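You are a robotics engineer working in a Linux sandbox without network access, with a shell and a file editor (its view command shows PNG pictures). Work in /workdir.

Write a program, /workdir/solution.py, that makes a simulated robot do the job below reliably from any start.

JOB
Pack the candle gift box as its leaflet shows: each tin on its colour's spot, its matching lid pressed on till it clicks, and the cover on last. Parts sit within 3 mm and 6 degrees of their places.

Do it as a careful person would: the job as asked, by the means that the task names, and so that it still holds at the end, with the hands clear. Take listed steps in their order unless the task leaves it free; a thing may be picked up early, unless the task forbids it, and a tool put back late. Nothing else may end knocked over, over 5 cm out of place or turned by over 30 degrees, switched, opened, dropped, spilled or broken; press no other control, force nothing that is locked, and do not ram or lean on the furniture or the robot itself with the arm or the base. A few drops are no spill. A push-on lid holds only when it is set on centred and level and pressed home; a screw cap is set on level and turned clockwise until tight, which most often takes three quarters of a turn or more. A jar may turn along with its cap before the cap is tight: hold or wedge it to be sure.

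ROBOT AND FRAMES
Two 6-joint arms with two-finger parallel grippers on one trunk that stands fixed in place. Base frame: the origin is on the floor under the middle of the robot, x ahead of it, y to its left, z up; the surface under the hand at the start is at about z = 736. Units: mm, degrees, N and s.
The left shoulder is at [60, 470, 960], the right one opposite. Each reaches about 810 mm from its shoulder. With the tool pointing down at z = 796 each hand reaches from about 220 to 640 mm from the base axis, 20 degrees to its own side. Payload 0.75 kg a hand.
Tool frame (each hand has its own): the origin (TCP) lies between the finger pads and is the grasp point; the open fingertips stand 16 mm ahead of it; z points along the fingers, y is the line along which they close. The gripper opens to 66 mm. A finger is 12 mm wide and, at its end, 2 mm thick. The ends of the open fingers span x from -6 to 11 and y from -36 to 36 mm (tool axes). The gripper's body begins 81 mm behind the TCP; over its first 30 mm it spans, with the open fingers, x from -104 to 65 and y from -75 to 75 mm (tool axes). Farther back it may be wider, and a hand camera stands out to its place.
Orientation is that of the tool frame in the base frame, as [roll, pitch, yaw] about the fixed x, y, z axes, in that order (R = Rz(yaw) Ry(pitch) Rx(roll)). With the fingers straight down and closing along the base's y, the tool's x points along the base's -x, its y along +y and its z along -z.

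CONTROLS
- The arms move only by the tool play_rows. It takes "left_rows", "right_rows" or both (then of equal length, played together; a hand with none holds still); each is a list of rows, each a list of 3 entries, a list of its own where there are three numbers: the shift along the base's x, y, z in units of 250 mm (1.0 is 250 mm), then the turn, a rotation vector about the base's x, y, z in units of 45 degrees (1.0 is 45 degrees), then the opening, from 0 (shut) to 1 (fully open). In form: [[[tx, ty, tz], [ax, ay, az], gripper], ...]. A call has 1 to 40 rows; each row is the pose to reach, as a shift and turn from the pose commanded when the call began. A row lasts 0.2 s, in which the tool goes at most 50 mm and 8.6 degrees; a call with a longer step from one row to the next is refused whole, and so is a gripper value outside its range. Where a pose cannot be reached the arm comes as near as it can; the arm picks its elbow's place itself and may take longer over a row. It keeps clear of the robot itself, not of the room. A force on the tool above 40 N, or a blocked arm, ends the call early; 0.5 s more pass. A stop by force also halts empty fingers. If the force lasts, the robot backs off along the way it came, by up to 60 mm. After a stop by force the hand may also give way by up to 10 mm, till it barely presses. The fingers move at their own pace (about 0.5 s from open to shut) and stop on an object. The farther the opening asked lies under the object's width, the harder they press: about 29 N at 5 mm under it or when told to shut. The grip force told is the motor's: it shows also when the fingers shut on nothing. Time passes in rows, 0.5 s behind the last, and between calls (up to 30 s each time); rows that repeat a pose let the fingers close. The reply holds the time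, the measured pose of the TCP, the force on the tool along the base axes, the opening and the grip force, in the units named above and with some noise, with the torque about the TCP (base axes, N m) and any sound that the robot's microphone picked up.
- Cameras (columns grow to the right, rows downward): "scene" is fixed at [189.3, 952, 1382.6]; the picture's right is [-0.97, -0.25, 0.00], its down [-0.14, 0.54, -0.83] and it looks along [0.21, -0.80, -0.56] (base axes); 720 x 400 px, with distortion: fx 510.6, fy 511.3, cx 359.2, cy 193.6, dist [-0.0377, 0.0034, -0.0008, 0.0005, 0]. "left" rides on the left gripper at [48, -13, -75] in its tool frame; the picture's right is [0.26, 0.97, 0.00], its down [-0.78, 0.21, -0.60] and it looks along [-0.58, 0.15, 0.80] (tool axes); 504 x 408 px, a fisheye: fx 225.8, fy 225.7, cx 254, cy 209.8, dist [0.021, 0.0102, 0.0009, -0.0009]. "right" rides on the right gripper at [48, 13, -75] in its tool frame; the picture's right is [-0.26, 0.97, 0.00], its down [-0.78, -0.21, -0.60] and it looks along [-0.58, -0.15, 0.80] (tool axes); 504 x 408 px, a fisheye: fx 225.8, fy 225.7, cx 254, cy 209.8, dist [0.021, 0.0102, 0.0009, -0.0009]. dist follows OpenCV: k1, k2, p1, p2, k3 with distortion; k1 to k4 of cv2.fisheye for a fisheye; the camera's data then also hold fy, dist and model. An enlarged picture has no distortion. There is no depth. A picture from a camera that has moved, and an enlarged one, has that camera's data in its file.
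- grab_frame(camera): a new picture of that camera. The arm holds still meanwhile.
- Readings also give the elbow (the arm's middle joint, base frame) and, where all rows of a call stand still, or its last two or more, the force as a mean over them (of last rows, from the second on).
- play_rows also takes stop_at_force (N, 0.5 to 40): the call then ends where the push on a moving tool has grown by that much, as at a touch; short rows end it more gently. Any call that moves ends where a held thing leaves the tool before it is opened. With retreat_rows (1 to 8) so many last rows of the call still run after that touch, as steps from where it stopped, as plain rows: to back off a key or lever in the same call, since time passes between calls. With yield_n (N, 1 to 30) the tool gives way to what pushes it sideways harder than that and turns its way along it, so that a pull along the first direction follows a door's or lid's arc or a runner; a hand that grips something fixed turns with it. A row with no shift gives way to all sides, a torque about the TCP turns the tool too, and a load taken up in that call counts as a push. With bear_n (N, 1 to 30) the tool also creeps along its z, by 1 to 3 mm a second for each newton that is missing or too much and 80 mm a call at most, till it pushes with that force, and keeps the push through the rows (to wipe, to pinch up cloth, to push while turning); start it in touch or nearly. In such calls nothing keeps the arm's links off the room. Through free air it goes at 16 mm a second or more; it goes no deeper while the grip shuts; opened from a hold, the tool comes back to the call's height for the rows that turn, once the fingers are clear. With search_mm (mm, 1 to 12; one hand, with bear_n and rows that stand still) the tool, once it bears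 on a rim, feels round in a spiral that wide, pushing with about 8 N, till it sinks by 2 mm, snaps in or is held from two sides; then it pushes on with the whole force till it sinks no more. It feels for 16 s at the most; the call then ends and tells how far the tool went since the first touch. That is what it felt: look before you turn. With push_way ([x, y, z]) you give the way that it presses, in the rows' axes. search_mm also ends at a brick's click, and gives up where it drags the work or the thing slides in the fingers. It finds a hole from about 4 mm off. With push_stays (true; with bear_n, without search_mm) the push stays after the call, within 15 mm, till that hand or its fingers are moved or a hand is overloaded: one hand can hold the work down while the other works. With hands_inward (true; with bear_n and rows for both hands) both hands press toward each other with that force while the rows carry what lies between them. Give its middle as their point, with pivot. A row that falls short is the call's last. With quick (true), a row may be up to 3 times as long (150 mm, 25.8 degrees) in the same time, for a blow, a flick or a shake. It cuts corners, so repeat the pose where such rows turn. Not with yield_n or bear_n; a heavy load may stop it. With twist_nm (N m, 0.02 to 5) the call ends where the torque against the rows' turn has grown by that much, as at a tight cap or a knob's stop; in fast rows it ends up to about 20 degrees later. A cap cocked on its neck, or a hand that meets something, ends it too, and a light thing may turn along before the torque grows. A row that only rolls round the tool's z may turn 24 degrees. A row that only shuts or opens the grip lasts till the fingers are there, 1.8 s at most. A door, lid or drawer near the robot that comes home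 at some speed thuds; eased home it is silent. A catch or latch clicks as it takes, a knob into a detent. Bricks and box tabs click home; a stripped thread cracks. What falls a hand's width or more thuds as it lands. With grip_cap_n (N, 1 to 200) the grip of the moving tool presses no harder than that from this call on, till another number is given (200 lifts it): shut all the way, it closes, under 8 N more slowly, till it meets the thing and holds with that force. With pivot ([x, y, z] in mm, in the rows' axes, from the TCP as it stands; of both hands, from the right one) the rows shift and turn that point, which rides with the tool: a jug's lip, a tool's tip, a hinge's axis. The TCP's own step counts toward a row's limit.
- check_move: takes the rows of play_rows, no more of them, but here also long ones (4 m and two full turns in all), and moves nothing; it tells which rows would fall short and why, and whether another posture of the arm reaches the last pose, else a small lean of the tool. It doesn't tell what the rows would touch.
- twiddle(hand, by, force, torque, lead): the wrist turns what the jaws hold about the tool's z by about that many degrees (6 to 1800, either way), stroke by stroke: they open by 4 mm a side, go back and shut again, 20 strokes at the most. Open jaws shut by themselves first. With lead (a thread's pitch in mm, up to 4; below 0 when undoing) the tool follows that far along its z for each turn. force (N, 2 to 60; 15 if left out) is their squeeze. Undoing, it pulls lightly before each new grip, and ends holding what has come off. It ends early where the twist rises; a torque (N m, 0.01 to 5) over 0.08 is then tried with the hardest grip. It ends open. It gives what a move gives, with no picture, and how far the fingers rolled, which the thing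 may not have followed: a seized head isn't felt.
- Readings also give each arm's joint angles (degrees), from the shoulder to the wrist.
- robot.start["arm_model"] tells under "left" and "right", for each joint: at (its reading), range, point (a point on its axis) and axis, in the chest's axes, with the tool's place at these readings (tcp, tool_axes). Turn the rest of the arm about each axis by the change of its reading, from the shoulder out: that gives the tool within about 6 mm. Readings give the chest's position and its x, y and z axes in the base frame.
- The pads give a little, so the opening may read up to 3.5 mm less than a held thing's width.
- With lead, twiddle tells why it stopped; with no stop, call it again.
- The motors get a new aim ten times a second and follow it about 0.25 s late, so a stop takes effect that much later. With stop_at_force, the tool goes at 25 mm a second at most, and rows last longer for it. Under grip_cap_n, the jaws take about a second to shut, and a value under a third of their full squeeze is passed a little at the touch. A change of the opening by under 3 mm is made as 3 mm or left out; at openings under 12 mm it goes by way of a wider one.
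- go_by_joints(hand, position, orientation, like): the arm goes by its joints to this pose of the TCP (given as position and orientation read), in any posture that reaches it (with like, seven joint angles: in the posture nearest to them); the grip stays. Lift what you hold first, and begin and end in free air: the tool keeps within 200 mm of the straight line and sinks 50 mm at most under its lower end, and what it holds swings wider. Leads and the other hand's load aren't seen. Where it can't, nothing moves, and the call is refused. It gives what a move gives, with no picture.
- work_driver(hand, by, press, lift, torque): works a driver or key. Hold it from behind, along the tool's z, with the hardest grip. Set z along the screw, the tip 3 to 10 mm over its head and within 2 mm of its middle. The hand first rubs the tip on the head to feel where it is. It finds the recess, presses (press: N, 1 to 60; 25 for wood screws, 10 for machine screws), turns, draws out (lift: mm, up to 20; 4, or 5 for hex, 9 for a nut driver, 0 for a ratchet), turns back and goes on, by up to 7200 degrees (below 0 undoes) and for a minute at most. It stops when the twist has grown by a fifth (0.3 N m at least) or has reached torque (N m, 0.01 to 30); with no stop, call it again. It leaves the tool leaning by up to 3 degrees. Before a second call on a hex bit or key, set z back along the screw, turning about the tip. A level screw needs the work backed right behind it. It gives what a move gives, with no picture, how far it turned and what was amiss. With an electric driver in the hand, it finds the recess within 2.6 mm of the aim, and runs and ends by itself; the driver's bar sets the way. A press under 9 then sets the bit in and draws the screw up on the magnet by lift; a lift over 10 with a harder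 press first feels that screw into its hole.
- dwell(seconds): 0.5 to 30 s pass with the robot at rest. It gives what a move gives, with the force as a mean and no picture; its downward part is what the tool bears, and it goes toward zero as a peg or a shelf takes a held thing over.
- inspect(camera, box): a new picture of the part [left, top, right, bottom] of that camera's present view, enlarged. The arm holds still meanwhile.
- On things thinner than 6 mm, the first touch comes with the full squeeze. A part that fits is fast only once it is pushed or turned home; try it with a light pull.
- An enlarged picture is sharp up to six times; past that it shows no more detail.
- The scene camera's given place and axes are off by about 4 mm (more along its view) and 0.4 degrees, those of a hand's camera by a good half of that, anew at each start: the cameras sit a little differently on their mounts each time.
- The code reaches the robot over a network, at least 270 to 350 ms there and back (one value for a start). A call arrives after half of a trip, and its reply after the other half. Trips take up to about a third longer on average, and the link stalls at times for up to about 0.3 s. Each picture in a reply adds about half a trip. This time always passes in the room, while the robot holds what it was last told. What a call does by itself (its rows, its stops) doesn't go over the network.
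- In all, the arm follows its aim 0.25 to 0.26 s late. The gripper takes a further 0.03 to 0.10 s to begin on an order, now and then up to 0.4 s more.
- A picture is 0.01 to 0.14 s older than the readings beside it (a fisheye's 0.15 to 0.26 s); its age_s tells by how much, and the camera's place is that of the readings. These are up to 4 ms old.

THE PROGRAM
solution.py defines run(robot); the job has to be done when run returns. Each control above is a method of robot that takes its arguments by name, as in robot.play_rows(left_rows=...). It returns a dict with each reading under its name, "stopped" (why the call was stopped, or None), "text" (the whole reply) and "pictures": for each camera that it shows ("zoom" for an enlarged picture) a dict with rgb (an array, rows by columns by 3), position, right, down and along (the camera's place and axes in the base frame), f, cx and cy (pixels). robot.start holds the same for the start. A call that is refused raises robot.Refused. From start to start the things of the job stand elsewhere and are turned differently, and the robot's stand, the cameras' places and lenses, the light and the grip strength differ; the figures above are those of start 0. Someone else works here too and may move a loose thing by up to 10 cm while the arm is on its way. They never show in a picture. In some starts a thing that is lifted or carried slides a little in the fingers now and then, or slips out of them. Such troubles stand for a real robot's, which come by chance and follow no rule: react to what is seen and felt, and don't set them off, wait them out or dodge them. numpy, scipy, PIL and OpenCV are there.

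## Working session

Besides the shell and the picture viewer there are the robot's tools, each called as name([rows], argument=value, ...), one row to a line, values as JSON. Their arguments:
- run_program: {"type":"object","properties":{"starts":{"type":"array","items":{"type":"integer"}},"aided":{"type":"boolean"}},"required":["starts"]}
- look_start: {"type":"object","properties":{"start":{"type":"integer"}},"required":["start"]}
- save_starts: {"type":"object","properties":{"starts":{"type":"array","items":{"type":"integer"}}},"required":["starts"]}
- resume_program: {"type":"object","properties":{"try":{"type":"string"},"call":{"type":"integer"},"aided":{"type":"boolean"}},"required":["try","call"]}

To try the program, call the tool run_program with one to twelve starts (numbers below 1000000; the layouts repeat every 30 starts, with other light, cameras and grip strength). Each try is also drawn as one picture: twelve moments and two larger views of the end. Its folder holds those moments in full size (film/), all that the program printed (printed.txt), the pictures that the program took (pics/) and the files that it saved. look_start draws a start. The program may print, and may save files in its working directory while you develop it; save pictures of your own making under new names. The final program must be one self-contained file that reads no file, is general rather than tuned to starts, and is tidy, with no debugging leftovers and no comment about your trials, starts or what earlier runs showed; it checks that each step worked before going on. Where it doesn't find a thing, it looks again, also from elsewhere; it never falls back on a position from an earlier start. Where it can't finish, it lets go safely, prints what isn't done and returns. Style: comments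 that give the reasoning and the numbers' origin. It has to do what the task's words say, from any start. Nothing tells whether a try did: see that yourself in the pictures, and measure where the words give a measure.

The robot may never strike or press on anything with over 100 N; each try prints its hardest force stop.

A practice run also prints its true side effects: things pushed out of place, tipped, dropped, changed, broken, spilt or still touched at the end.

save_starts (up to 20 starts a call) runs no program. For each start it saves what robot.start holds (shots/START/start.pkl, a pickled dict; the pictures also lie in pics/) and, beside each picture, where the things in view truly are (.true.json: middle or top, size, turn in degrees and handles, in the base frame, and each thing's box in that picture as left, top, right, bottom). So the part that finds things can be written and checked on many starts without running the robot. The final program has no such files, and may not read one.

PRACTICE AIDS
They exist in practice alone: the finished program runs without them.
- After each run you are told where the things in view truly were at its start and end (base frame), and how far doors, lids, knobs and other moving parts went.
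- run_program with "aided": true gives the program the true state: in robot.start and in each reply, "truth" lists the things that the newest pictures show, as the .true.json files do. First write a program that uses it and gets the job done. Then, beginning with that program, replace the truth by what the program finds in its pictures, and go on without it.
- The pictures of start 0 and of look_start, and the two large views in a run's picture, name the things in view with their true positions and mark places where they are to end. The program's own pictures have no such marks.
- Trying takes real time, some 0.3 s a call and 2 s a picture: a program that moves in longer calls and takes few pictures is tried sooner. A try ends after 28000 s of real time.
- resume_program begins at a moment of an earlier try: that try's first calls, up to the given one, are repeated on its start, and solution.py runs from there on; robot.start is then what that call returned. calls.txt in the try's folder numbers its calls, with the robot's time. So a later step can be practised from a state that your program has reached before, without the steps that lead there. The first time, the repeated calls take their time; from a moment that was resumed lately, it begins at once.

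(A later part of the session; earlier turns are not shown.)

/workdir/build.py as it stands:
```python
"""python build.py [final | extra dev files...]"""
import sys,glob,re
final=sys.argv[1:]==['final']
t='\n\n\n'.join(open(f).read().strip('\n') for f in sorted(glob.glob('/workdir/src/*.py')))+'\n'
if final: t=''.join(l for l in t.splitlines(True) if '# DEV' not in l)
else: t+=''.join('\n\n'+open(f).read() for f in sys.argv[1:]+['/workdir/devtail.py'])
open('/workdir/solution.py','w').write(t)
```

run_program(starts=[218367,696,125,605,142,144,128,15,18,662,118,141], aided=true)

```text
start 218367: the program ran to its end; ended at 1423 s after 744 calls; force stops 0; side effects: none; picture: runs/058_start218367/film.png
truly, at the start (base frame, mm): teal gift box middle [550.0, 137.0, 754.0], turned -91.0 degrees; long divider middle [443.0, 376.0, 757.0], turned -102.0 degrees; short divider middle [408.0, 383.0, 757.0], turned -102.0 degrees; short divider middle [373.0, 391.0, 757.0], turned -102.0 degrees; purple candle tin middle [612.0, -142.0, 759.0], turned -139.0 degrees; pink candle tin middle [422.0, -205.0, 759.0], turned -117.0 degrees; yellow candle tin middle [591.0, -223.0, 759.0], turned -102.0 degrees; green candle tin middle [517.0, -131.0, 759.0], turned -95.0 degrees; blue candle tin middle [518.0, -36.0, 759.0], turned -67.0 degrees; orange candle tin middle [507.0, -223.0, 759.0], turned -49.0 degrees; long matchbox middle [439.0, 76.0, 759.0], turned -97.0 degrees; teal box cover middle [581.0, 379.0, 766.0], turned -96.0 degrees; purple tin lid middle [339.0, -35.0, 745.0], turned -88.0 degrees; pink tin lid middle [421.0, -112.0, 745.0], turned -97.0 degrees; yellow tin lid middle [324.0, -211.0, 745.0], turned -102.0 degrees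; green tin lid middle [345.0, 77.0, 745.0], turned -99.0 degrees
truly, at the end (base frame, mm): teal gift box middle [551.0, 138.0, 754.0], turned -90.0 degrees; teal box cover middle [550.0, 138.0, 781.0], turned -90.0 degrees; red tip plug middle [301.0, -425.0, 749.0], turned -96.0 degrees; mould tube middle [309.0, -346.0, 773.0], turned -96.0 degrees; red tip plug middle [379.0, -432.0, 749.0], turned -96.0 degrees; brass wing nut middle [273.0, -560.0, 748.0], turned -84.0 degrees; mould tube middle [387.0, -354.0, 773.0], turned -96.0 degrees; yellow candle middle [423.0, 612.0, 798.0], turned -96.0 degrees; divider rack middle [404.0, 385.0, 744.0], turned -101.0 degrees; red tip plug middle [457.0, -440.0, 749.0], turned -96.0 degrees; mould tube middle [464.0, -361.0, 773.0], turned -96.0 degrees; mould stand middle [356.0, -639.0, 794.0], turned -96.0 degrees; candle rack middle [381.0, 645.0, 748.0], turned -96.0 degrees; red tip plug middle [534.0, -447.0, 749.0], turned -96.0 degrees; mould tube middle [542.0, -369.0, 773.0], turned -96.0 degrees; pouring plate middle [480.0, -651.0, 754.0], turned -96.0 degrees
The gift box is packed.
TRUE 15 [('pink tin', (1.8, 0)), ('pink lid', (1.8, 0)), ('cover', (1.4, 0))] tilt 0
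{'BLOCKED': 0, 'CENTRE': 2, 'FIND': 2, 'REFIT': 0, 'DRAW': 0}

start 696: the program ran to its end; ended at 1544 s after 785 calls; force stops 0; side effects: none; picture: runs/058_start696/film.png
truly, at the start (base frame, mm): teal gift box middle [500.0, 179.0, 751.0], turned -93.0 degrees; long divider middle [457.0, 413.0, 753.0], turned -85.0 degrees; short divider middle [421.0, 410.0, 753.0], turned -85.0 degrees; short divider middle [386.0, 407.0, 753.0], turned -85.0 degrees; purple candle tin middle [624.0, -77.0, 755.0], turned -131.0 degrees; pink candle tin middle [453.0, -150.0, 755.0], turned -111.0 degrees; yellow candle tin middle [720.0, -163.0, 755.0], turned -134.0 degrees; green candle tin middle [540.0, -76.0, 755.0], turned -80.0 degrees; blue candle tin middle [537.0, 4.0, 755.0], turned -69.0 degrees; orange candle tin middle [538.0, -160.0, 755.0], turned -46.0 degrees; long matchbox middle [384.0, 224.0, 755.0], turned -100.0 degrees; teal box cover middle [566.0, 438.0, 763.0], turned -91.0 degrees; purple tin lid middle [369.0, 13.0, 741.0], turned -70.0 degrees; pink tin lid middle [456.0, -68.0, 741.0], turned -98.0 degrees; yellow tin lid middle [350.0, -160.0, 741.0], turned -96.0 degrees; green tin lid middle [385.0, 94.0, 741.0], turned -90.0 degrees
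truly, at the end (base frame, mm): teal gift box middle [500.0, 179.0, 751.0], turned -93.0 degrees; teal box cover middle [500.0, 179.0, 778.0], turned -92.0 degrees; brass wing nut middle [330.0, -522.0, 745.0], turned -79.0 degrees; red tip plug middle [348.0, -385.0, 745.0], turned -91.0 degrees; mould tube middle [350.0, -306.0, 769.0], turned -91.0 degrees; red tip plug middle [426.0, -386.0, 745.0], turned -91.0 degrees; divider rack middle [418.0, 410.0, 741.0], turned -84.0 degrees; mould stand middle [419.0, -594.0, 791.0], turned -91.0 degrees; mould tube middle [428.0, -307.0, 769.0], turned -91.0 degrees; red tip plug middle [504.0, -388.0, 745.0], turned -91.0 degrees; candle rack middle [346.0, 688.0, 744.0], turned -91.0 degrees; mould tube middle [506.0, -309.0, 769.0], turned -91.0 degrees; pouring plate middle [544.0, -597.0, 751.0], turned -91.0 degrees; plate rest middle [544.0, -597.0, 740.0], turned -91.0 degrees; red tip plug middle [582.0, -390.0, 745.0], turned -91.0 degrees; mould tube middle [584.0, -311.0, 769.0], turned -91.0 degrees
Setback: the orange tin is not where it was
Setback: stopped in row 16 (left hand): the held thing left the tool
The gift box is packed.
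TRUE 15 [('yellow tin', (1.4, 0)), ('matchbox', (1.4, 0)), ('yellow lid', (1.4, 0))] tilt 0
{'BLOCKED': 0, 'CENTRE': 0, 'FIND': 5, 'REFIT': 1, 'DRAW': 0}

start 125: the program ran to its end; ended at 1614 s after 850 calls; force stops 0; side effects: none; picture: runs/058_start125/film.png
truly, at the start (base frame, mm): teal gift box middle [539.0, 166.0, 749.0], turned -89.0 degrees; long divider middle [403.0, 417.0, 752.0], turned -88.0 degrees; short divider middle [367.0, 415.0, 752.0], turned -88.0 degrees; short divider middle [331.0, 413.0, 752.0], turned -88.0 degrees; purple candle tin middle [619.0, -80.0, 754.0], turned -130.0 degrees; pink candle tin middle [434.0, -167.0, 754.0], turned -112.0 degrees; yellow candle tin middle [626.0, -171.0, 754.0], turned -81.0 degrees; green candle tin middle [520.0, -86.0, 754.0], turned -80.0 degrees; blue candle tin middle [519.0, -6.0, 754.0], turned -65.0 degrees; orange candle tin middle [523.0, -175.0, 754.0], turned -43.0 degrees; long matchbox middle [373.0, 210.0, 754.0], turned -88.0 degrees; teal box cover middle [519.0, 414.0, 761.0], turned -95.0 degrees; purple tin lid middle [332.0, -9.0, 740.0], turned -87.0 degrees; pink tin lid middle [434.0, -81.0, 740.0], turned -87.0 degrees; yellow tin lid middle [341.0, -171.0, 740.0], turned -95.0 degrees; green tin lid middle [349.0, 84.0, 740.0], turned -61.0 degrees
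truly, at the end (base frame, mm): teal gift box middle [540.0, 164.0, 749.0], turned -88.0 degrees; teal box cover middle [542.0, 163.0, 777.0], turned -88.0 degrees; brass wing nut middle [316.0, -535.0, 744.0], turned -79.0 degrees; red tip plug middle [332.0, -397.0, 744.0], turned -91.0 degrees; divider rack middle [364.0, 415.0, 739.0], turned -87.0 degrees; mould tube middle [333.0, -318.0, 768.0], turned -91.0 degrees; blue candle middle [316.0, 647.0, 793.0], turned -91.0 degrees; red candle middle [270.0, 647.0, 793.0], turned -91.0 degrees; red tip plug middle [410.0, -398.0, 744.0], turned -91.0 degrees; yellow candle middle [362.0, 646.0, 793.0], turned -91.0 degrees; green candle middle [224.0, 648.0, 793.0], turned -91.0 degrees; mould tube middle [411.0, -319.0, 768.0], turned -91.0 degrees; mould stand middle [405.0, -606.0, 790.0], turned -91.0 degrees; red tip plug middle [488.0, -399.0, 744.0], turned -91.0 degrees; candle rack middle [318.0, 675.0, 743.0], turned -91.0 degrees; mould tube middle [489.0, -320.0, 768.0], turned -91.0 degrees
Setback: stopped in row 4 (left hand): the held thing left the tool
The gift box is packed.
TRUE 15 [('cover', (2.2, 0)), ('green tin', (2.1, 0)), ('green lid', (2.1, 0))] tilt 0
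{'BLOCKED': 1, 'CENTRE': 2, 'FIND': 3, 'REFIT': 2, 'DRAW': 0}

start 605: the program ran to its end; ended at 1519 s after 754 calls; force stops 0; side effects: none; picture: runs/058_start605/film.png
truly, at the start (base frame, mm): teal gift box middle [539.0, 166.0, 755.0], turned -89.0 degrees; long divider middle [403.0, 417.0, 758.0], turned -88.0 degrees; short divider middle [367.0, 415.0, 758.0], turned -88.0 degrees; short divider middle [331.0, 414.0, 758.0], turned -88.0 degrees; purple candle tin middle [620.0, -80.0, 760.0], turned -130.0 degrees; pink candle tin middle [434.0, -167.0, 760.0], turned -112.0 degrees; yellow candle tin middle [626.0, -171.0, 760.0], turned -81.0 degrees; green candle tin middle [520.0, -86.0, 760.0], turned -80.0 degrees; blue candle tin middle [519.0, -6.0, 760.0], turned -65.0 degrees; orange candle tin middle [523.0, -175.0, 760.0], turned -43.0 degrees; long matchbox middle [373.0, 210.0, 760.0], turned -88.0 degrees; teal box cover middle [519.0, 414.0, 767.0], turned -95.0 degrees; purple tin lid middle [332.0, -9.0, 746.0], turned -87.0 degrees; pink tin lid middle [434.0, -81.0, 746.0], turned -87.0 degrees; yellow tin lid middle [341.0, -171.0, 746.0], turned -95.0 degrees; green tin lid middle [349.0, 84.0, 746.0], turned -61.0 degrees
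truly, at the end (base frame, mm): teal gift box middle [538.0, 167.0, 755.0], turned -89.0 degrees; teal box cover middle [538.0, 166.0, 782.0], turned -89.0 degrees; brass wing nut middle [316.0, -535.0, 749.0], turned -79.0 degrees; red tip plug middle [332.0, -397.0, 750.0], turned -91.0 degrees; divider rack middle [364.0, 415.0, 745.0], turned -87.0 degrees; mould tube middle [333.0, -318.0, 774.0], turned -91.0 degrees; blue candle middle [316.0, 647.0, 799.0], turned -91.0 degrees; red candle middle [270.0, 647.0, 799.0], turned -91.0 degrees; red tip plug middle [410.0, -398.0, 750.0], turned -91.0 degrees; yellow candle middle [362.0, 646.0, 799.0], turned -91.0 degrees; green candle middle [224.0, 648.0, 799.0], turned -91.0 degrees; mould tube middle [411.0, -319.0, 774.0], turned -91.0 degrees; mould stand middle [405.0, -606.0, 795.0], turned -91.0 degrees; red tip plug middle [488.0, -399.0, 750.0], turned -91.0 degrees; candle rack middle [317.0, 675.0, 749.0], turned -91.0 degrees; mould tube middle [489.0, -320.0, 774.0], turned -91.0 degrees
Setback: the fingers did not close well on the pink lid
The gift box is packed.
TRUE 15 [('blue tin', (1.5, 0)), ('cover', (1.4, 0)), ('short divider0', (1.1, 0))] tilt 0
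{'BLOCKED': 2, 'CENTRE': 1, 'FIND': 3, 'REFIT': 4, 'DRAW': 0}

start 142: the program ran to its end; ended at 1316 s after 706 calls; force stops 0; side effects: none; picture: runs/058_start142/film.png
truly, at the start (base frame, mm): teal gift box middle [457.0, 154.0, 753.0], turned -86.0 degrees; long divider middle [378.0, 396.0, 756.0], turned -93.0 degrees; short divider middle [342.0, 398.0, 756.0], turned -93.0 degrees; short divider middle [306.0, 400.0, 756.0], turned -93.0 degrees; purple candle tin middle [555.0, -113.0, 758.0], turned -133.0 degrees; pink candle tin middle [383.0, -188.0, 758.0], turned -116.0 degrees; yellow candle tin middle [572.0, -204.0, 758.0], turned -113.0 degrees; green candle tin middle [471.0, -109.0, 758.0], turned -82.0 degrees; blue candle tin middle [520.0, -19.0, 758.0], turned -64.0 degrees; orange candle tin middle [467.0, -193.0, 758.0], turned -48.0 degrees; long matchbox middle [337.0, 215.0, 758.0], turned -74.0 degrees; teal box cover middle [497.0, 400.0, 765.0], turned -91.0 degrees; purple tin lid middle [302.0, -16.0, 744.0], turned -100.0 degrees; pink tin lid middle [383.0, -104.0, 744.0], turned -79.0 degrees; yellow tin lid middle [303.0, -180.0, 744.0], turned -94.0 degrees; green tin lid middle [297.0, 90.0, 744.0], turned -106.0 degrees
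truly, at the end (base frame, mm): teal gift box middle [457.0, 155.0, 753.0], turned -86.0 degrees; teal box cover middle [457.0, 154.0, 780.0], turned -86.0 degrees; red tip plug middle [271.0, -412.0, 748.0], turned -93.0 degrees; red tip plug middle [348.0, -416.0, 748.0], turned -93.0 degrees; brass wing nut middle [249.0, -549.0, 747.0], turned -81.0 degrees; mould tube middle [274.0, -333.0, 772.0], turned -93.0 degrees; divider rack middle [340.0, 398.0, 743.0], turned -92.0 degrees; blue candle middle [296.0, 632.0, 797.0], turned -93.0 degrees; yellow candle middle [342.0, 630.0, 797.0], turned -93.0 degrees; mould tube middle [352.0, -337.0, 772.0], turned -93.0 degrees; red candle middle [250.0, 634.0, 797.0], turned -93.0 degrees; green candle middle [204.0, 636.0, 797.0], turned -93.0 degrees; red tip plug middle [426.0, -420.0, 748.0], turned -93.0 degrees; mould stand middle [335.0, -624.0, 793.0], turned -93.0 degrees; mould tube middle [430.0, -341.0, 772.0], turned -93.0 degrees; candle rack middle [299.0, 660.0, 747.0], turned -93.0 degrees
The gift box is packed.
TRUE 15 [('purple tin', (1.4, 0)), ('cover', (1.4, 0)), ('purple lid', (1.4, 0))] tilt 0
{'BLOCKED': 1, 'CENTRE': 0, 'FIND': 2, 'REFIT': 2, 'DRAW': 0}

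start 144: the program ran to its end; ended at 1481 s after 762 calls; force stops 0; side effects: none; picture: runs/058_start144/film.png
truly, at the start (base frame, mm): teal gift box middle [476.0, 111.0, 765.0], turned -107.0 degrees; long divider middle [419.0, 359.0, 767.0], turned -97.0 degrees; short divider middle [383.0, 363.0, 767.0], turned -97.0 degrees; short divider middle [348.0, 368.0, 767.0], turned -97.0 degrees; purple candle tin middle [543.0, -148.0, 769.0], turned -136.0 degrees; pink candle tin middle [359.0, -220.0, 769.0], turned -122.0 degrees; yellow candle tin middle [608.0, -246.0, 769.0], turned -116.0 degrees; green candle tin middle [460.0, -139.0, 769.0], turned -85.0 degrees; blue candle tin middle [469.0, -56.0, 769.0], turned -68.0 degrees; orange candle tin middle [450.0, -222.0, 769.0], turned -51.0 degrees; long matchbox middle [317.0, 175.0, 769.0], turned -86.0 degrees; teal box cover middle [524.0, 370.0, 777.0], turned -93.0 degrees; purple tin lid middle [308.0, -36.0, 755.0], turned -88.0 degrees; pink tin lid middle [379.0, -127.0, 755.0], turned -96.0 degrees; yellow tin lid middle [275.0, -209.0, 755.0], turned -94.0 degrees; green tin lid middle [331.0, 58.0, 755.0], turned -103.0 degrees
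truly, at the end (base frame, mm): teal gift box middle [476.0, 112.0, 765.0], turned -106.0 degrees; teal box cover middle [476.0, 112.0, 792.0], turned -106.0 degrees; red tip plug middle [318.0, -438.0, 760.0], turned -96.0 degrees; mould tube middle [327.0, -359.0, 783.0], turned -96.0 degrees; red tip plug middle [241.0, -429.0, 760.0], turned -96.0 degrees; mould tube middle [250.0, -351.0, 783.0], turned -96.0 degrees; red tip plug middle [396.0, -447.0, 760.0], turned -96.0 degrees; mould tube middle [405.0, -368.0, 783.0], turned -96.0 degrees; brass wing nut middle [210.0, -565.0, 759.0], turned -84.0 degrees; divider rack middle [379.0, 364.0, 755.0], turned -97.0 degrees; mould stand middle [292.0, -644.0, 805.0], turned -96.0 degrees; red tip plug middle [473.0, -456.0, 760.0], turned -96.0 degrees; mould tube middle [482.0, -377.0, 783.0], turned -96.0 degrees; pouring plate middle [416.0, -658.0, 765.0], turned -96.0 degrees; plate rest middle [416.0, -658.0, 754.0], turned -96.0 degrees; mould leaflet middle [594.0, -678.0, 881.0], turned -96.0 degrees
Setback: the blue tin is not where it was
The gift box is packed.
TRUE 15 [('purple lid', (2.1, 0)), ('purple tin', (1.9, 0)), ('yellow lid', (1.8, 0))] tilt 0
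{'BLOCKED': 1, 'CENTRE': 0, 'FIND': 3, 'REFIT': 3, 'DRAW': 0}

start 128: the program ran to its end; ended at 1271 s after 517 calls; force stops 0; side effects: none; picture: runs/058_start128/film.png
truly, at the start (base frame, mm): teal gift box middle [440.0, 207.0, 752.0], turned -84.0 degrees; long divider middle [351.0, 430.0, 754.0], turned -93.0 degrees; short divider middle [315.0, 432.0, 754.0], turned -93.0 degrees; short divider middle [279.0, 434.0, 754.0], turned -93.0 degrees; purple candle tin middle [591.0, -32.0, 756.0], turned -128.0 degrees; pink candle tin middle [412.0, -134.0, 756.0], turned -108.0 degrees; yellow candle tin middle [605.0, -129.0, 756.0], turned -96.0 degrees; green candle tin middle [488.0, -43.0, 756.0], turned -74.0 degrees; blue candle tin middle [482.0, 46.0, 756.0], turned -46.0 degrees; orange candle tin middle [496.0, -127.0, 756.0], turned -40.0 degrees; long matchbox middle [330.0, 220.0, 756.0], turned -81.0 degrees; teal box cover middle [460.0, 470.0, 764.0], turned -85.0 degrees; purple tin lid middle [315.0, 38.0, 742.0], turned -81.0 degrees; pink tin lid middle [399.0, -52.0, 742.0], turned -80.0 degrees; yellow tin lid middle [324.0, -132.0, 742.0], turned -91.0 degrees; green tin lid middle [322.0, 112.0, 742.0], turned -89.0 degrees
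truly, at the end (base frame, mm): teal gift box middle [430.0, 199.0, 752.0], turned -92.0 degrees; long divider middle [430.0, 212.0, 752.0], turned -92.0 degrees; short divider middle [429.0, 182.0, 752.0], turned -2.0 degrees; short divider middle [431.0, 242.0, 752.0], turned -2.0 degrees; purple candle tin middle [291.0, 169.0, 756.0], turned -171.0 degrees; pink candle tin middle [461.0, 213.0, 759.0], turned -66.0 degrees; yellow candle tin middle [457.0, 151.0, 759.0], turned -84.0 degrees; green candle tin middle [401.0, 271.0, 759.0], turned -93.0 degrees; blue candle tin middle [401.0, 213.0, 759.0], turned -47.0 degrees; orange candle tin middle [461.0, 47.0, 756.0], turned -48.0 degrees; long matchbox middle [330.0, 220.0, 756.0], turned -81.0 degrees; teal box cover middle [460.0, 470.0, 764.0], turned -85.0 degrees; purple tin lid middle [315.0, 38.0, 742.0], turned -81.0 degrees; pink tin lid middle [399.0, -52.0, 742.0], turned -80.0 degrees; yellow tin lid middle [324.0, -132.0, 742.0], turned -91.0 degrees; green tin lid middle [322.0, 112.0, 742.0], turned -89.0 degrees
Setback: stopped in row 8 (left hand): the held thing left the tool
Setback: stopped in row 10 (left hand): the held thing left the tool
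Setback: the fingers did not close well on the purple tin
Setback: something is in the left hand's way
Setback: something is in the left hand's way
Setback: something is in the left hand's way
Setback: something is in the left hand's way
Setback: something is in the left hand's way
Not done: long divider, orange tin, green tin, yellow tin, purple tin, orange lid, blue lid, green lid, yellow lid, pink lid, purple lid, matchbox, cover
TRUE 15 [('yellow lid', (315.1, 0)), ('purple lid', (278.7, 0)), ('cover', (273.1, 0))] tilt 0
{'BLOCKED': 0, 'CENTRE': 0, 'FIND': 11, 'REFIT': 4, 'DRAW': 0}

start 15: the program ran to its end; ended at 1325 s after 655 calls; force stops 0; side effects: none; picture: runs/058_start15/film.png
truly, at the start (base frame, mm): teal gift box middle [429.0, 200.0, 763.0], turned -89.0 degrees; long divider middle [331.0, 433.0, 765.0], turned -84.0 degrees; short divider middle [295.0, 429.0, 765.0], turned -84.0 degrees; short divider middle [259.0, 425.0, 765.0], turned -84.0 degrees; purple candle tin middle [579.0, -45.0, 767.0], turned -126.0 degrees; pink candle tin middle [417.0, -138.0, 767.0], turned -107.0 degrees; yellow candle tin middle [586.0, -136.0, 767.0], turned -92.0 degrees; green candle tin middle [495.0, -50.0, 767.0], turned -75.0 degrees; blue candle tin middle [511.0, 44.0, 767.0], turned -49.0 degrees; orange candle tin middle [501.0, -134.0, 767.0], turned -41.0 degrees; long matchbox middle [321.0, 248.0, 767.0], turned -84.0 degrees; teal box cover middle [472.0, 448.0, 775.0], turned -85.0 degrees; purple tin lid middle [331.0, 31.0, 753.0], turned -89.0 degrees; pink tin lid middle [409.0, -53.0, 753.0], turned -88.0 degrees; yellow tin lid middle [338.0, -143.0, 753.0], turned -92.0 degrees; green tin lid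 middle [288.0, 143.0, 753.0], turned -86.0 degrees
truly, at the end (base frame, mm): teal gift box middle [429.0, 200.0, 763.0], turned -89.0 degrees; teal box cover middle [429.0, 199.0, 790.0], turned -89.0 degrees; brass wing nut middle [325.0, -513.0, 757.0], turned -74.0 degrees; divider rack middle [295.0, 429.0, 753.0], turned -83.0 degrees; red tip plug middle [331.0, -374.0, 758.0], turned -86.0 degrees; mould tube middle [326.0, -295.0, 781.0], turned -86.0 degrees; red tip plug middle [409.0, -369.0, 758.0], turned -86.0 degrees; yellow candle middle [284.0, 669.0, 806.0], turned -86.0 degrees; blue candle middle [238.0, 666.0, 806.0], turned -86.0 degrees; mould stand middle [419.0, -577.0, 803.0], turned -86.0 degrees; red candle middle [192.0, 663.0, 806.0], turned -86.0 degrees; mould tube middle [404.0, -290.0, 781.0], turned -86.0 degrees; green candle middle [146.0, 660.0, 806.0], turned -86.0 degrees; red tip plug middle [486.0, -364.0, 758.0], turned -86.0 degrees; candle rack middle [237.0, 694.0, 756.0], turned -86.0 degrees; toadstool stem middle [333.0, 728.0, 785.0], turned -86.0 degrees
Setback: the blue tin is not where it was
The gift box is packed.
TRUE 15 [('orange tin', (1.7, 0)), ('purple lid', (1.5, 0)), ('yellow lid', (1.5, 0))] tilt 0
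{'BLOCKED': 0, 'CENTRE': 0, 'FIND': 4, 'REFIT': 2, 'DRAW': 0}

start 18: the program ran to its end; ended at 1536 s after 788 calls; force stops 0; side effects: none; picture: runs/058_start18/film.png
truly, at the start (base frame, mm): teal gift box middle [510.0, 138.0, 759.0], turned -103.0 degrees; long divider middle [448.0, 389.0, 762.0], turned -97.0 degrees; short divider middle [413.0, 394.0, 762.0], turned -97.0 degrees; short divider middle [377.0, 398.0, 762.0], turned -97.0 degrees; purple candle tin middle [631.0, -150.0, 763.0], turned -114.0 degrees; pink candle tin middle [389.0, -203.0, 763.0], turned -119.0 degrees; yellow candle tin middle [556.0, -219.0, 763.0], turned -102.0 degrees; green candle tin middle [490.0, -122.0, 763.0], turned -95.0 degrees; blue candle tin middle [507.0, -38.0, 763.0], turned -64.0 degrees; orange candle tin middle [472.0, -211.0, 763.0], turned -51.0 degrees; long matchbox middle [331.0, 172.0, 764.0], turned -74.0 degrees; teal box cover middle [546.0, 383.0, 771.0], turned -96.0 degrees; purple tin lid middle [329.0, -21.0, 750.0], turned -120.0 degrees; pink tin lid middle [418.0, -121.0, 750.0], turned -93.0 degrees; yellow tin lid middle [298.0, -197.0, 750.0], turned -109.0 degrees; green tin lid middle [333.0, 64.0, 750.0], turned -100.0 degrees
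truly, at the end (base frame, mm): teal gift box middle [511.0, 140.0, 759.0], turned -103.0 degrees; teal box cover middle [511.0, 140.0, 786.0], turned -103.0 degrees; red tip plug middle [265.0, -420.0, 754.0], turned -96.0 degrees; red tip plug middle [343.0, -428.0, 754.0], turned -96.0 degrees; mould tube middle [273.0, -342.0, 778.0], turned -96.0 degrees; mould tube middle [351.0, -350.0, 778.0], turned -96.0 degrees; brass wing nut middle [237.0, -556.0, 753.0], turned -84.0 degrees; yellow candle middle [388.0, 616.0, 803.0], turned -96.0 degrees; red tip plug middle [421.0, -436.0, 754.0], turned -96.0 degrees; divider rack middle [408.0, 395.0, 749.0], turned -97.0 degrees; mould tube middle [428.0, -357.0, 778.0], turned -96.0 degrees; mould stand middle [319.0, -635.0, 799.0], turned -96.0 degrees; candle rack middle [346.0, 649.0, 753.0], turned -96.0 degrees; red tip plug middle [498.0, -444.0, 754.0], turned -96.0 degrees; mould tube middle [506.0, -365.0, 778.0], turned -96.0 degrees; pouring plate middle [444.0, -647.0, 759.0], turned -96.0 degrees
Setback: the yellow lid is not where it was
The gift box is packed.
TRUE 16 [('purple tin', (1.7, 0)), ('matchbox', (1.6, 0)), ('blue tin', (1.5, 0))] tilt 0
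{'BLOCKED': 0, 'CENTRE': 0, 'FIND': 5, 'REFIT': 2, 'DRAW': 0}

start 662: the program ran to its end; ended at 1399 s after 740 calls; force stops 0; side effects: none; picture: runs/058_start662/film.png
truly, at the start (base frame, mm): teal gift box middle [459.0, 147.0, 752.0], turned -94.0 degrees; long divider middle [371.0, 426.0, 754.0], turned -90.0 degrees; short divider middle [335.0, 426.0, 754.0], turned -90.0 degrees; short divider middle [299.0, 426.0, 754.0], turned -90.0 degrees; purple candle tin middle [552.0, -107.0, 756.0], turned -132.0 degrees; pink candle tin middle [378.0, -186.0, 756.0], turned -118.0 degrees; yellow candle tin middle [648.0, -174.0, 756.0], turned -73.0 degrees; green candle tin middle [468.0, -105.0, 756.0], turned -81.0 degrees; blue candle tin middle [489.0, -20.0, 756.0], turned -52.0 degrees; orange candle tin middle [472.0, -192.0, 756.0], turned -39.0 degrees; long matchbox middle [335.0, 194.0, 756.0], turned -98.0 degrees; teal box cover middle [484.0, 402.0, 764.0], turned -86.0 degrees; purple tin lid middle [295.0, -10.0, 742.0], turned -89.0 degrees; pink tin lid middle [372.0, -88.0, 742.0], turned -89.0 degrees; yellow tin lid middle [289.0, -187.0, 742.0], turned -94.0 degrees; green tin lid middle [284.0, 91.0, 742.0], turned -100.0 degrees
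truly, at the end (base frame, mm): teal gift box middle [460.0, 147.0, 752.0], turned -94.0 degrees; teal box cover middle [459.0, 146.0, 779.0], turned -94.0 degrees; red tip plug middle [275.0, -413.0, 746.0], turned -92.0 degrees; divider rack middle [331.0, 426.0, 742.0], turned -90.0 degrees; red tip plug middle [353.0, -415.0, 746.0], turned -92.0 degrees; mould tube middle [277.0, -334.0, 770.0], turned -92.0 degrees; brass wing nut middle [256.0, -551.0, 746.0], turned -80.0 degrees; yellow candle middle [323.0, 630.0, 795.0], turned -92.0 degrees; mould tube middle [355.0, -336.0, 770.0], turned -92.0 degrees; red tip plug middle [431.0, -417.0, 746.0], turned -92.0 degrees; mould tube middle [433.0, -338.0, 770.0], turned -92.0 degrees; mould stand middle [344.0, -623.0, 792.0], turned -92.0 degrees; candle rack middle [278.0, 659.0, 745.0], turned -92.0 degrees; red tip plug middle [509.0, -419.0, 746.0], turned -92.0 degrees; pouring plate middle [469.0, -626.0, 752.0], turned -92.0 degrees; mould tube middle [511.0, -340.0, 770.0], turned -92.0 degrees
Setback: stopped in row 7 (left hand): the held thing left the tool
Setback: the matchbox has slipped out
The gift box is packed.
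TRUE 15 [('matchbox', (2.1, 0)), ('yellow tin', (1.9, 0)), ('yellow lid', (1.9, 0))] tilt 0
{'BLOCKED': 0, 'CENTRE': 1, 'FIND': 4, 'REFIT': 5, 'DRAW': 0}

start 118: the program ran to its end; ended at 1394 s after 721 calls; force stops 0; side effects: none; picture: runs/058_start118/film.png
truly, at the start (base frame, mm): teal gift box middle [474.0, 126.0, 756.0], turned -99.0 degrees; long divider middle [386.0, 376.0, 759.0], turned -80.0 degrees; short divider middle [350.0, 370.0, 759.0], turned -80.0 degrees; short divider middle [315.0, 364.0, 759.0], turned -80.0 degrees; purple candle tin middle [572.0, -134.0, 761.0], turned -138.0 degrees; pink candle tin middle [375.0, -202.0, 761.0], turned -117.0 degrees; yellow candle tin middle [667.0, -163.0, 761.0], turned -113.0 degrees; green candle tin middle [458.0, -123.0, 761.0], turned -87.0 degrees; blue candle tin middle [488.0, -42.0, 761.0], turned -65.0 degrees; orange candle tin middle [459.0, -208.0, 761.0], turned -49.0 degrees; long matchbox middle [318.0, 182.0, 761.0], turned -83.0 degrees; teal box cover middle [522.0, 361.0, 768.0], turned -94.0 degrees; purple tin lid middle [306.0, -19.0, 747.0], turned -91.0 degrees; pink tin lid middle [371.0, -106.0, 747.0], turned -93.0 degrees; yellow tin lid middle [265.0, -190.0, 747.0], turned -95.0 degrees; green tin lid middle [303.0, 71.0, 747.0], turned -103.0 degrees
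truly, at the end (base frame, mm): teal gift box middle [471.0, 129.0, 756.0], turned -99.0 degrees; teal box cover middle [471.0, 129.0, 783.0], turned -99.0 degrees; red tip plug middle [337.0, -429.0, 751.0], turned -94.0 degrees; red tip plug middle [259.0, -424.0, 751.0], turned -94.0 degrees; mould tube middle [342.0, -350.0, 775.0], turned -94.0 degrees; blue candle middle [303.0, 620.0, 800.0], turned -94.0 degrees; mould tube middle [264.0, -345.0, 775.0], turned -94.0 degrees; red candle middle [257.0, 623.0, 800.0], turned -94.0 degrees; green candle middle [211.0, 626.0, 800.0], turned -94.0 degrees; brass wing nut middle [235.0, -561.0, 750.0], turned -82.0 degrees; red tip plug middle [415.0, -434.0, 751.0], turned -94.0 degrees; mould tube middle [420.0, -355.0, 775.0], turned -94.0 degrees; divider rack middle [347.0, 370.0, 746.0], turned -79.0 degrees; mould stand middle [320.0, -636.0, 796.0], turned -94.0 degrees; candle rack middle [305.0, 647.0, 750.0], turned -94.0 degrees; red tip plug middle [492.0, -439.0, 751.0], turned -94.0 degrees
Setback: stopped in row 7 (right hand): the held thing left the tool
The gift box is packed.
TRUE 15 [('yellow tin', (1.9, 0)), ('yellow lid', (1.9, 0)), ('matchbox', (1.2, 0))] tilt 0
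{'BLOCKED': 0, 'CENTRE': 1, 'FIND': 4, 'REFIT': 2, 'DRAW': 0}

start 141: the program ran to its end; ended at 1915 s after 937 calls; force stops 0; side effects: none; picture: runs/058_start141/film.png
truly, at the start (base frame, mm): teal gift box middle [532.0, 138.0, 751.0], turned -97.0 degrees; long divider middle [465.0, 402.0, 753.0], turned -85.0 degrees; short divider middle [429.0, 399.0, 753.0], turned -85.0 degrees; short divider middle [393.0, 395.0, 753.0], turned -85.0 degrees; purple candle tin middle [643.0, -121.0, 755.0], turned -137.0 degrees; pink candle tin middle [429.0, -189.0, 755.0], turned -122.0 degrees; yellow candle tin middle [605.0, -199.0, 755.0], turned -97.0 degrees; green candle tin middle [553.0, -117.0, 755.0], turned -86.0 degrees; blue candle tin middle [538.0, -33.0, 755.0], turned -62.0 degrees; orange candle tin middle [515.0, -204.0, 755.0], turned -48.0 degrees; long matchbox middle [384.0, 211.0, 755.0], turned -65.0 degrees; teal box cover middle [584.0, 398.0, 763.0], turned -95.0 degrees; purple tin lid middle [372.0, -19.0, 741.0], turned -102.0 degrees; pink tin lid middle [437.0, -106.0, 741.0], turned -92.0 degrees; yellow tin lid middle [352.0, -182.0, 741.0], turned -95.0 degrees; green tin lid middle [404.0, 92.0, 741.0], turned -86.0 degrees
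truly, at the end (base frame, mm): teal gift box middle [534.0, 136.0, 751.0], turned -97.0 degrees; teal box cover middle [535.0, 135.0, 778.0], turned -97.0 degrees; red tip plug middle [316.0, -409.0, 745.0], turned -95.0 degrees; brass wing nut middle [290.0, -546.0, 745.0], turned -83.0 degrees; mould tube middle [323.0, -331.0, 769.0], turned -95.0 degrees; red tip plug middle [394.0, -416.0, 745.0], turned -95.0 degrees; mould tube middle [400.0, -337.0, 769.0], turned -95.0 degrees; divider rack middle [423.0, 398.0, 741.0], turned -84.0 degrees; yellow candle middle [422.0, 630.0, 794.0], turned -95.0 degrees; mould stand middle [374.0, -623.0, 791.0], turned -95.0 degrees; red tip plug middle [471.0, -422.0, 745.0], turned -95.0 degrees; mould tube middle [478.0, -343.0, 769.0], turned -95.0 degrees; candle rack middle [380.0, 661.0, 744.0], turned -95.0 degrees; red tip plug middle [549.0, -429.0, 745.0], turned -95.0 degrees; pouring plate middle [498.0, -633.0, 751.0], turned -95.0 degrees; mould tube middle [556.0, -350.0, 769.0], turned -95.0 degrees
Setback: the yellow tin is not where it was
Setback: the box is not where it was
Setback: the yellow lid does not go in
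The gift box is packed.
TRUE 15 [('purple tin', (1.6, 0)), ('purple lid', (1.6, 0)), ('pink tin', (1.5, 0))] tilt 0
{'BLOCKED': 4, 'CENTRE': 1, 'FIND': 4, 'REFIT': 10, 'DRAW': 0}
```

```bash
cd /workdir && python build.py final; cp solution.py old/final_v4.py; rm -rf old/src_v4; cp -r src old/src_v4; grep -n -v -E "  look |  fits|TEXT \['Pic" runs/058_start128/notes.txt | awk -F: '$1>0' | grep -n -m1 "left the tool"; grep -v -E "  look " runs/058_start128/notes.txt | sed -n '/left the tool/,$p' | cut -c1-190 | head -150
```

```text
246:348:[319 619s] TROUBLE stopped in row 8 (left hand): the held thing left the tool
[319 619s] TROUBLE stopped in row 8 (left hand): the held thing left the tool
[321 623s] FIND purple tin [463.82 240.8 823.84]
[323 625s]  fits [0.13]
[323 625s] FALLEN purple tin 1 0.33 False
[327 636s]  fits [0.09]
[327 636s]  fits [0.43, 0.47]
[327 636s]  fits [0.41, 0.43]
[327 636s]  fits [0.47, 0.45]
[327 636s]  fits [0.47, 0.46]
[327 636s]  fits [0.43, 0.42]
[327 636s]  fits [0.46, 0.4]
[327 636s]  fits [0.42, 0.46]
[327 636s]  fits [0.14]
[327 636s]  fits [0.53, 0.49]
[327 636s]  fits [0.0]
[327 636s] FALLEN purple tin 3 0.53 (array([457.09, 123.93, 788.99]), 49.23)
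[327 636s] ADOPT purple tin (35, 0.68) [454.5 139.63 40.75] 49.27
[327 636s] MOVE purple tin 4.07 table 0
[331 672s]  settle 0 [-3.08 1.64 -2.34 0.53 0.42 0.02]
[332 675s]  settle 1 [-1.66 -0.95 -0.15 0.22 0.08 -0.41]
[333 678s]  settle 0 [-0.87 0.8 -0.02 0.18 0.37 -0.31]
[334 680s] gripped purple tin 46.60 [ 0.14 0.2 0.46 -0.28 0.02 -0.38] [-3.8 4.8 0.5]
[337 688s]  own (102, 0.83) None off [ 1.17 0.04 22.93 0.07 1.17 0.53] slid [-0.12 -0.24 -0.17 0.38 0.06 -0.26] 46.60 [ 0.6 -0.5 -0.2]
[339 691s]  own (86, 0.80) None off [ 0.65 -1.87 4.64 0.24 0.57 0.51] slid [ 0.07 -0.34 -0.3 0.52 0.23 -0.36] 46.60 [-1.9 1.7 1.5]
[339 691s]  settle 0 [ 1.65 -1.74 -2.68 0.08 0.61 -0.51]
[340 693s]  down -1.50 short 1.38 [-4.5 4.8 8.9]
[341 693s]  own (65, 0.73) None off [-0.66 0.66 0.06 0.13 0.37 0.64] slid [ 0. -0.42 -0.3 0.62 0.32 -0.43] 46.60 [-4.5 4.8 8.9]
[345 700s]  own (75, 0.78) None off [-1.06 2.24 0. 0. 0. -0. ] slid None 65.60 [ 2.6 -2.6 -2.2]
[345 700s]  gauge (74, 0.81) [-0.23 -0.05 -0.49 -0.3 0.64 0. ]
[345 700s] placed purple tin [2.48 0. 0. ]
[345 700s] PLAN purple tin 0.19 ('left', 0, 'box', array([462.47, 287.93]), 0)
[345 700s] MOVE purple tin 0.19 box 0
[349 712s]  settle 0 [ 2.66 -3.04 3.38 -0.9 -1.06 -0.26]
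[350 715s]  settle 1 [ 1.02 -0.29 1.38 -0.19 -0.34 -0.14]
[351 717s]  settle 0 [ 0.78 -0.02 -0.25 -0.3 -0.42 -0.03]
[352 718s] gripped purple tin 46.60 [ 0.38 0.68 -0.14 -0.06 -0.27 -0.03] [ 0. -0.1 4.8]
[354 724s] TROUBLE stopped in row 10 (left hand): the held thing left the tool
[356 728s] FIND purple tin [461.54 289.2 822.36]
[358 730s]  fits [0.04]
[358 730s]  fits [0.0]
[358 730s]  fits [0.0]
[358 730s]  fits [0.24]
[358 730s]  fits [0.48, 0.23]
[358 730s] FALLEN purple tin 1 0.48 (array([454.97, 283.49, 763.84]), 89.82)
[364 752s]  fits [0.62, 0.26]
[364 752s] FALLEN purple tin 3 0.62 (array([454.74, 282.96, 764.52]), 90.37)
[364 752s] ADOPT purple tin (62, 0.69) [434.02 280.55 30.2 ] 90.54
[364 752s] MOVE purple tin 15.08 table 90
[368 784s]  settle 0 [0.13 0.08 1.53 0.17 0.21 0.15]
[369 787s]  settle 0 [-0.35 -2.13 -1.63 0.14 -0.22 0.47]
[370 789s]  settle 1 [ 0.54 -1.21 -0.32 0.01 -0.03 -0.03]
[371 792s]  settle 2 [-0.55 -1.02 -0.43 0.15 -0.32 -0.23]
[372 798s] gripped purple tin 57.50 [-0.85 1.89 -0.12 0.1 0.08 0.57] [-1.8 1.1 1.5]
[372 798s] TROUBLE the fingers did not close well on the purple tin
[374 801s] FIND purple tin [454.61 282.68 764.43]
[376 804s] REFIT 2 [('blue tin', (67, 0.01), (67, 0.83)), ('purple tin', (68, 0.04), (62, 0.56))]
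[376 804s]  fits [0.51, 0.19]
[376 804s]  fits [0.07]
[376 804s]  fits [0.06]
[376 804s]  fits [0.02]
[376 804s]  fits [0.49, 0.24]
[376 804s]  fits [0.43, 0.27]
[376 804s]  fits [0.0]
[376 804s]  fits [0.2]
[376 804s]  fits [0.04]
[376 804s]  fits [0.09]
[376 804s]  fits [0.12]
[376 804s]  fits [0.11]
[376 804s] FALLEN purple tin 1 0.51 (array([456.58, 275.98, 764.49]), 91.31)
[380 830s] REFIT 2 [('pink tin', (58, 0.03), (67, 0.85))]
[382 835s]  fits [0.5, 0.21]
[382 835s]  fits [0.48, 0.24]
[382 835s]  fits [0.07]
[382 835s]  fits [0.5, 0.23]
[382 835s]  fits [0.22]
[382 835s]  fits [0.51, 0.2]
[382 835s]  fits [0.0]
[382 835s]  fits [0.46, 0.2]
[382 835s]  fits [0.47, 0.19]
[382 835s]  fits [0.11]
[382 835s]  fits [0.1]
[382 835s]  fits [0.0]
[382 835s]  fits [0.5, 0.21]
[382 835s] FALLEN purple tin 3 0.51 (array([457.52, 275.65, 763.52]), 90.38)
[382 835s] ADOPT purple tin (69, 0.52) [436.72 273.23 29.19] 90.39
[382 835s] FIND orange tin [416.21 158.59 758.67]
[384 867s]  fits [0.6, 0.08]
[384 867s]  fits [0.01]
[384 867s]  fits [0.58, 0.09]
[384 867s]  fits [0.11]
[384 867s]  fits [0.07]
[384 867s]  fits [0.12]
[384 867s]  fits [0.13]
[384 867s]  fits [0.14]
[384 867s]  fits [0.55, 0.13]
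[384 867s]  fits [0.45, 0.09]
[384 867s]  fits [0.11]
[384 867s] FALLEN orange tin 1 0.60 (array([400.14, 156.01, 757.44]), 0.74)
[390 896s]  fits [0.66, 0.16]
[390 896s] FALLEN orange tin 3 0.66 (array([398.63, 155.81, 757.73]), 0.68)
[390 896s] ADOPT orange tin (77, 0.67) [398.24 155.93 2.27] 0.78
[390 896s] FIND yellow tin [476.49 166.59 758.68]
[392 903s]  fits [0.01]
[392 903s]  fits [0.61, 0.21]
[392 903s]  fits [0.61, 0.23]
[392 903s]  fits [0.0]
[392 903s]  fits [0.12]
[392 903s]  fits [0.18]
[392 903s]  fits [0.16]
[392 903s]  fits [0.12]
[392 903s]  fits [0.16]
[392 903s]  fits [0.52, 0.26]
[392 903s]  fits [0.22]
[392 903s] FALLEN yellow tin 1 0.61 (array([456.05, 155.18, 757.82]), 1.14)
[398 930s]  fits [0.75, 0.32]
[398 930s] FALLEN yellow tin 3 0.75 (array([456.04, 154.95, 757.66]), 0.92)
[398 930s] ADOPT yellow tin (76, 0.84) [455.76 155.01 2.01] 0.92
[398 930s] FIND long divider [439.6 221.97 751.85]
[400 936s]  fits [0.52]
[400 936s]  fits [0.31]
[400 936s]  fits [0.14]
[400 936s]  fits [0.0]
[400 936s]  fits [0.0]
[400 936s]  fits [0.0]
[400 936s]  fits [0.44]
[400 936s]  fits [0.0]
[400 936s]  fits [0.0]
[400 936s]  fits [0.0]
[400 936s]  fits [0.0]
[400 936s] FALLEN long divider 1 0.52 (array([431.49, 214.21, 753.2 ]), 5.45)
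[406 960s]  fits [0.54]
[406 960s]  fits [0.39]
[406 960s]  fits [0.6]
[406 960s]  fits [0.0]
[406 960s]  fits [0.01]
[406 960s]  fits [0.01]
[406 960s]  fits [0.1]
[406 960s]  fits [0.0]
[406 960s]  fits [0.35]
[406 960s]  fits [0.03]
[406 960s]  fits [0.06]
[406 960s]  fits [0.06]
[406 960s] FALLEN long divider 3 0.60 (array([431.48, 225.5 , 752.28]), 176.84)
[406 960s] ADOPT long divider (69, 0.53) [430.31 224.19 32.05] 173.03
[406 960s] FIND first short divider [442.95 192.09 751.86]
[408 989s]  fits [0.39]
[408 989s]  fits [0.18]
[408 989s]  fits [0.0]
[408 989s]  fits [0.0]
[408 989s]  fits [0.1]
```

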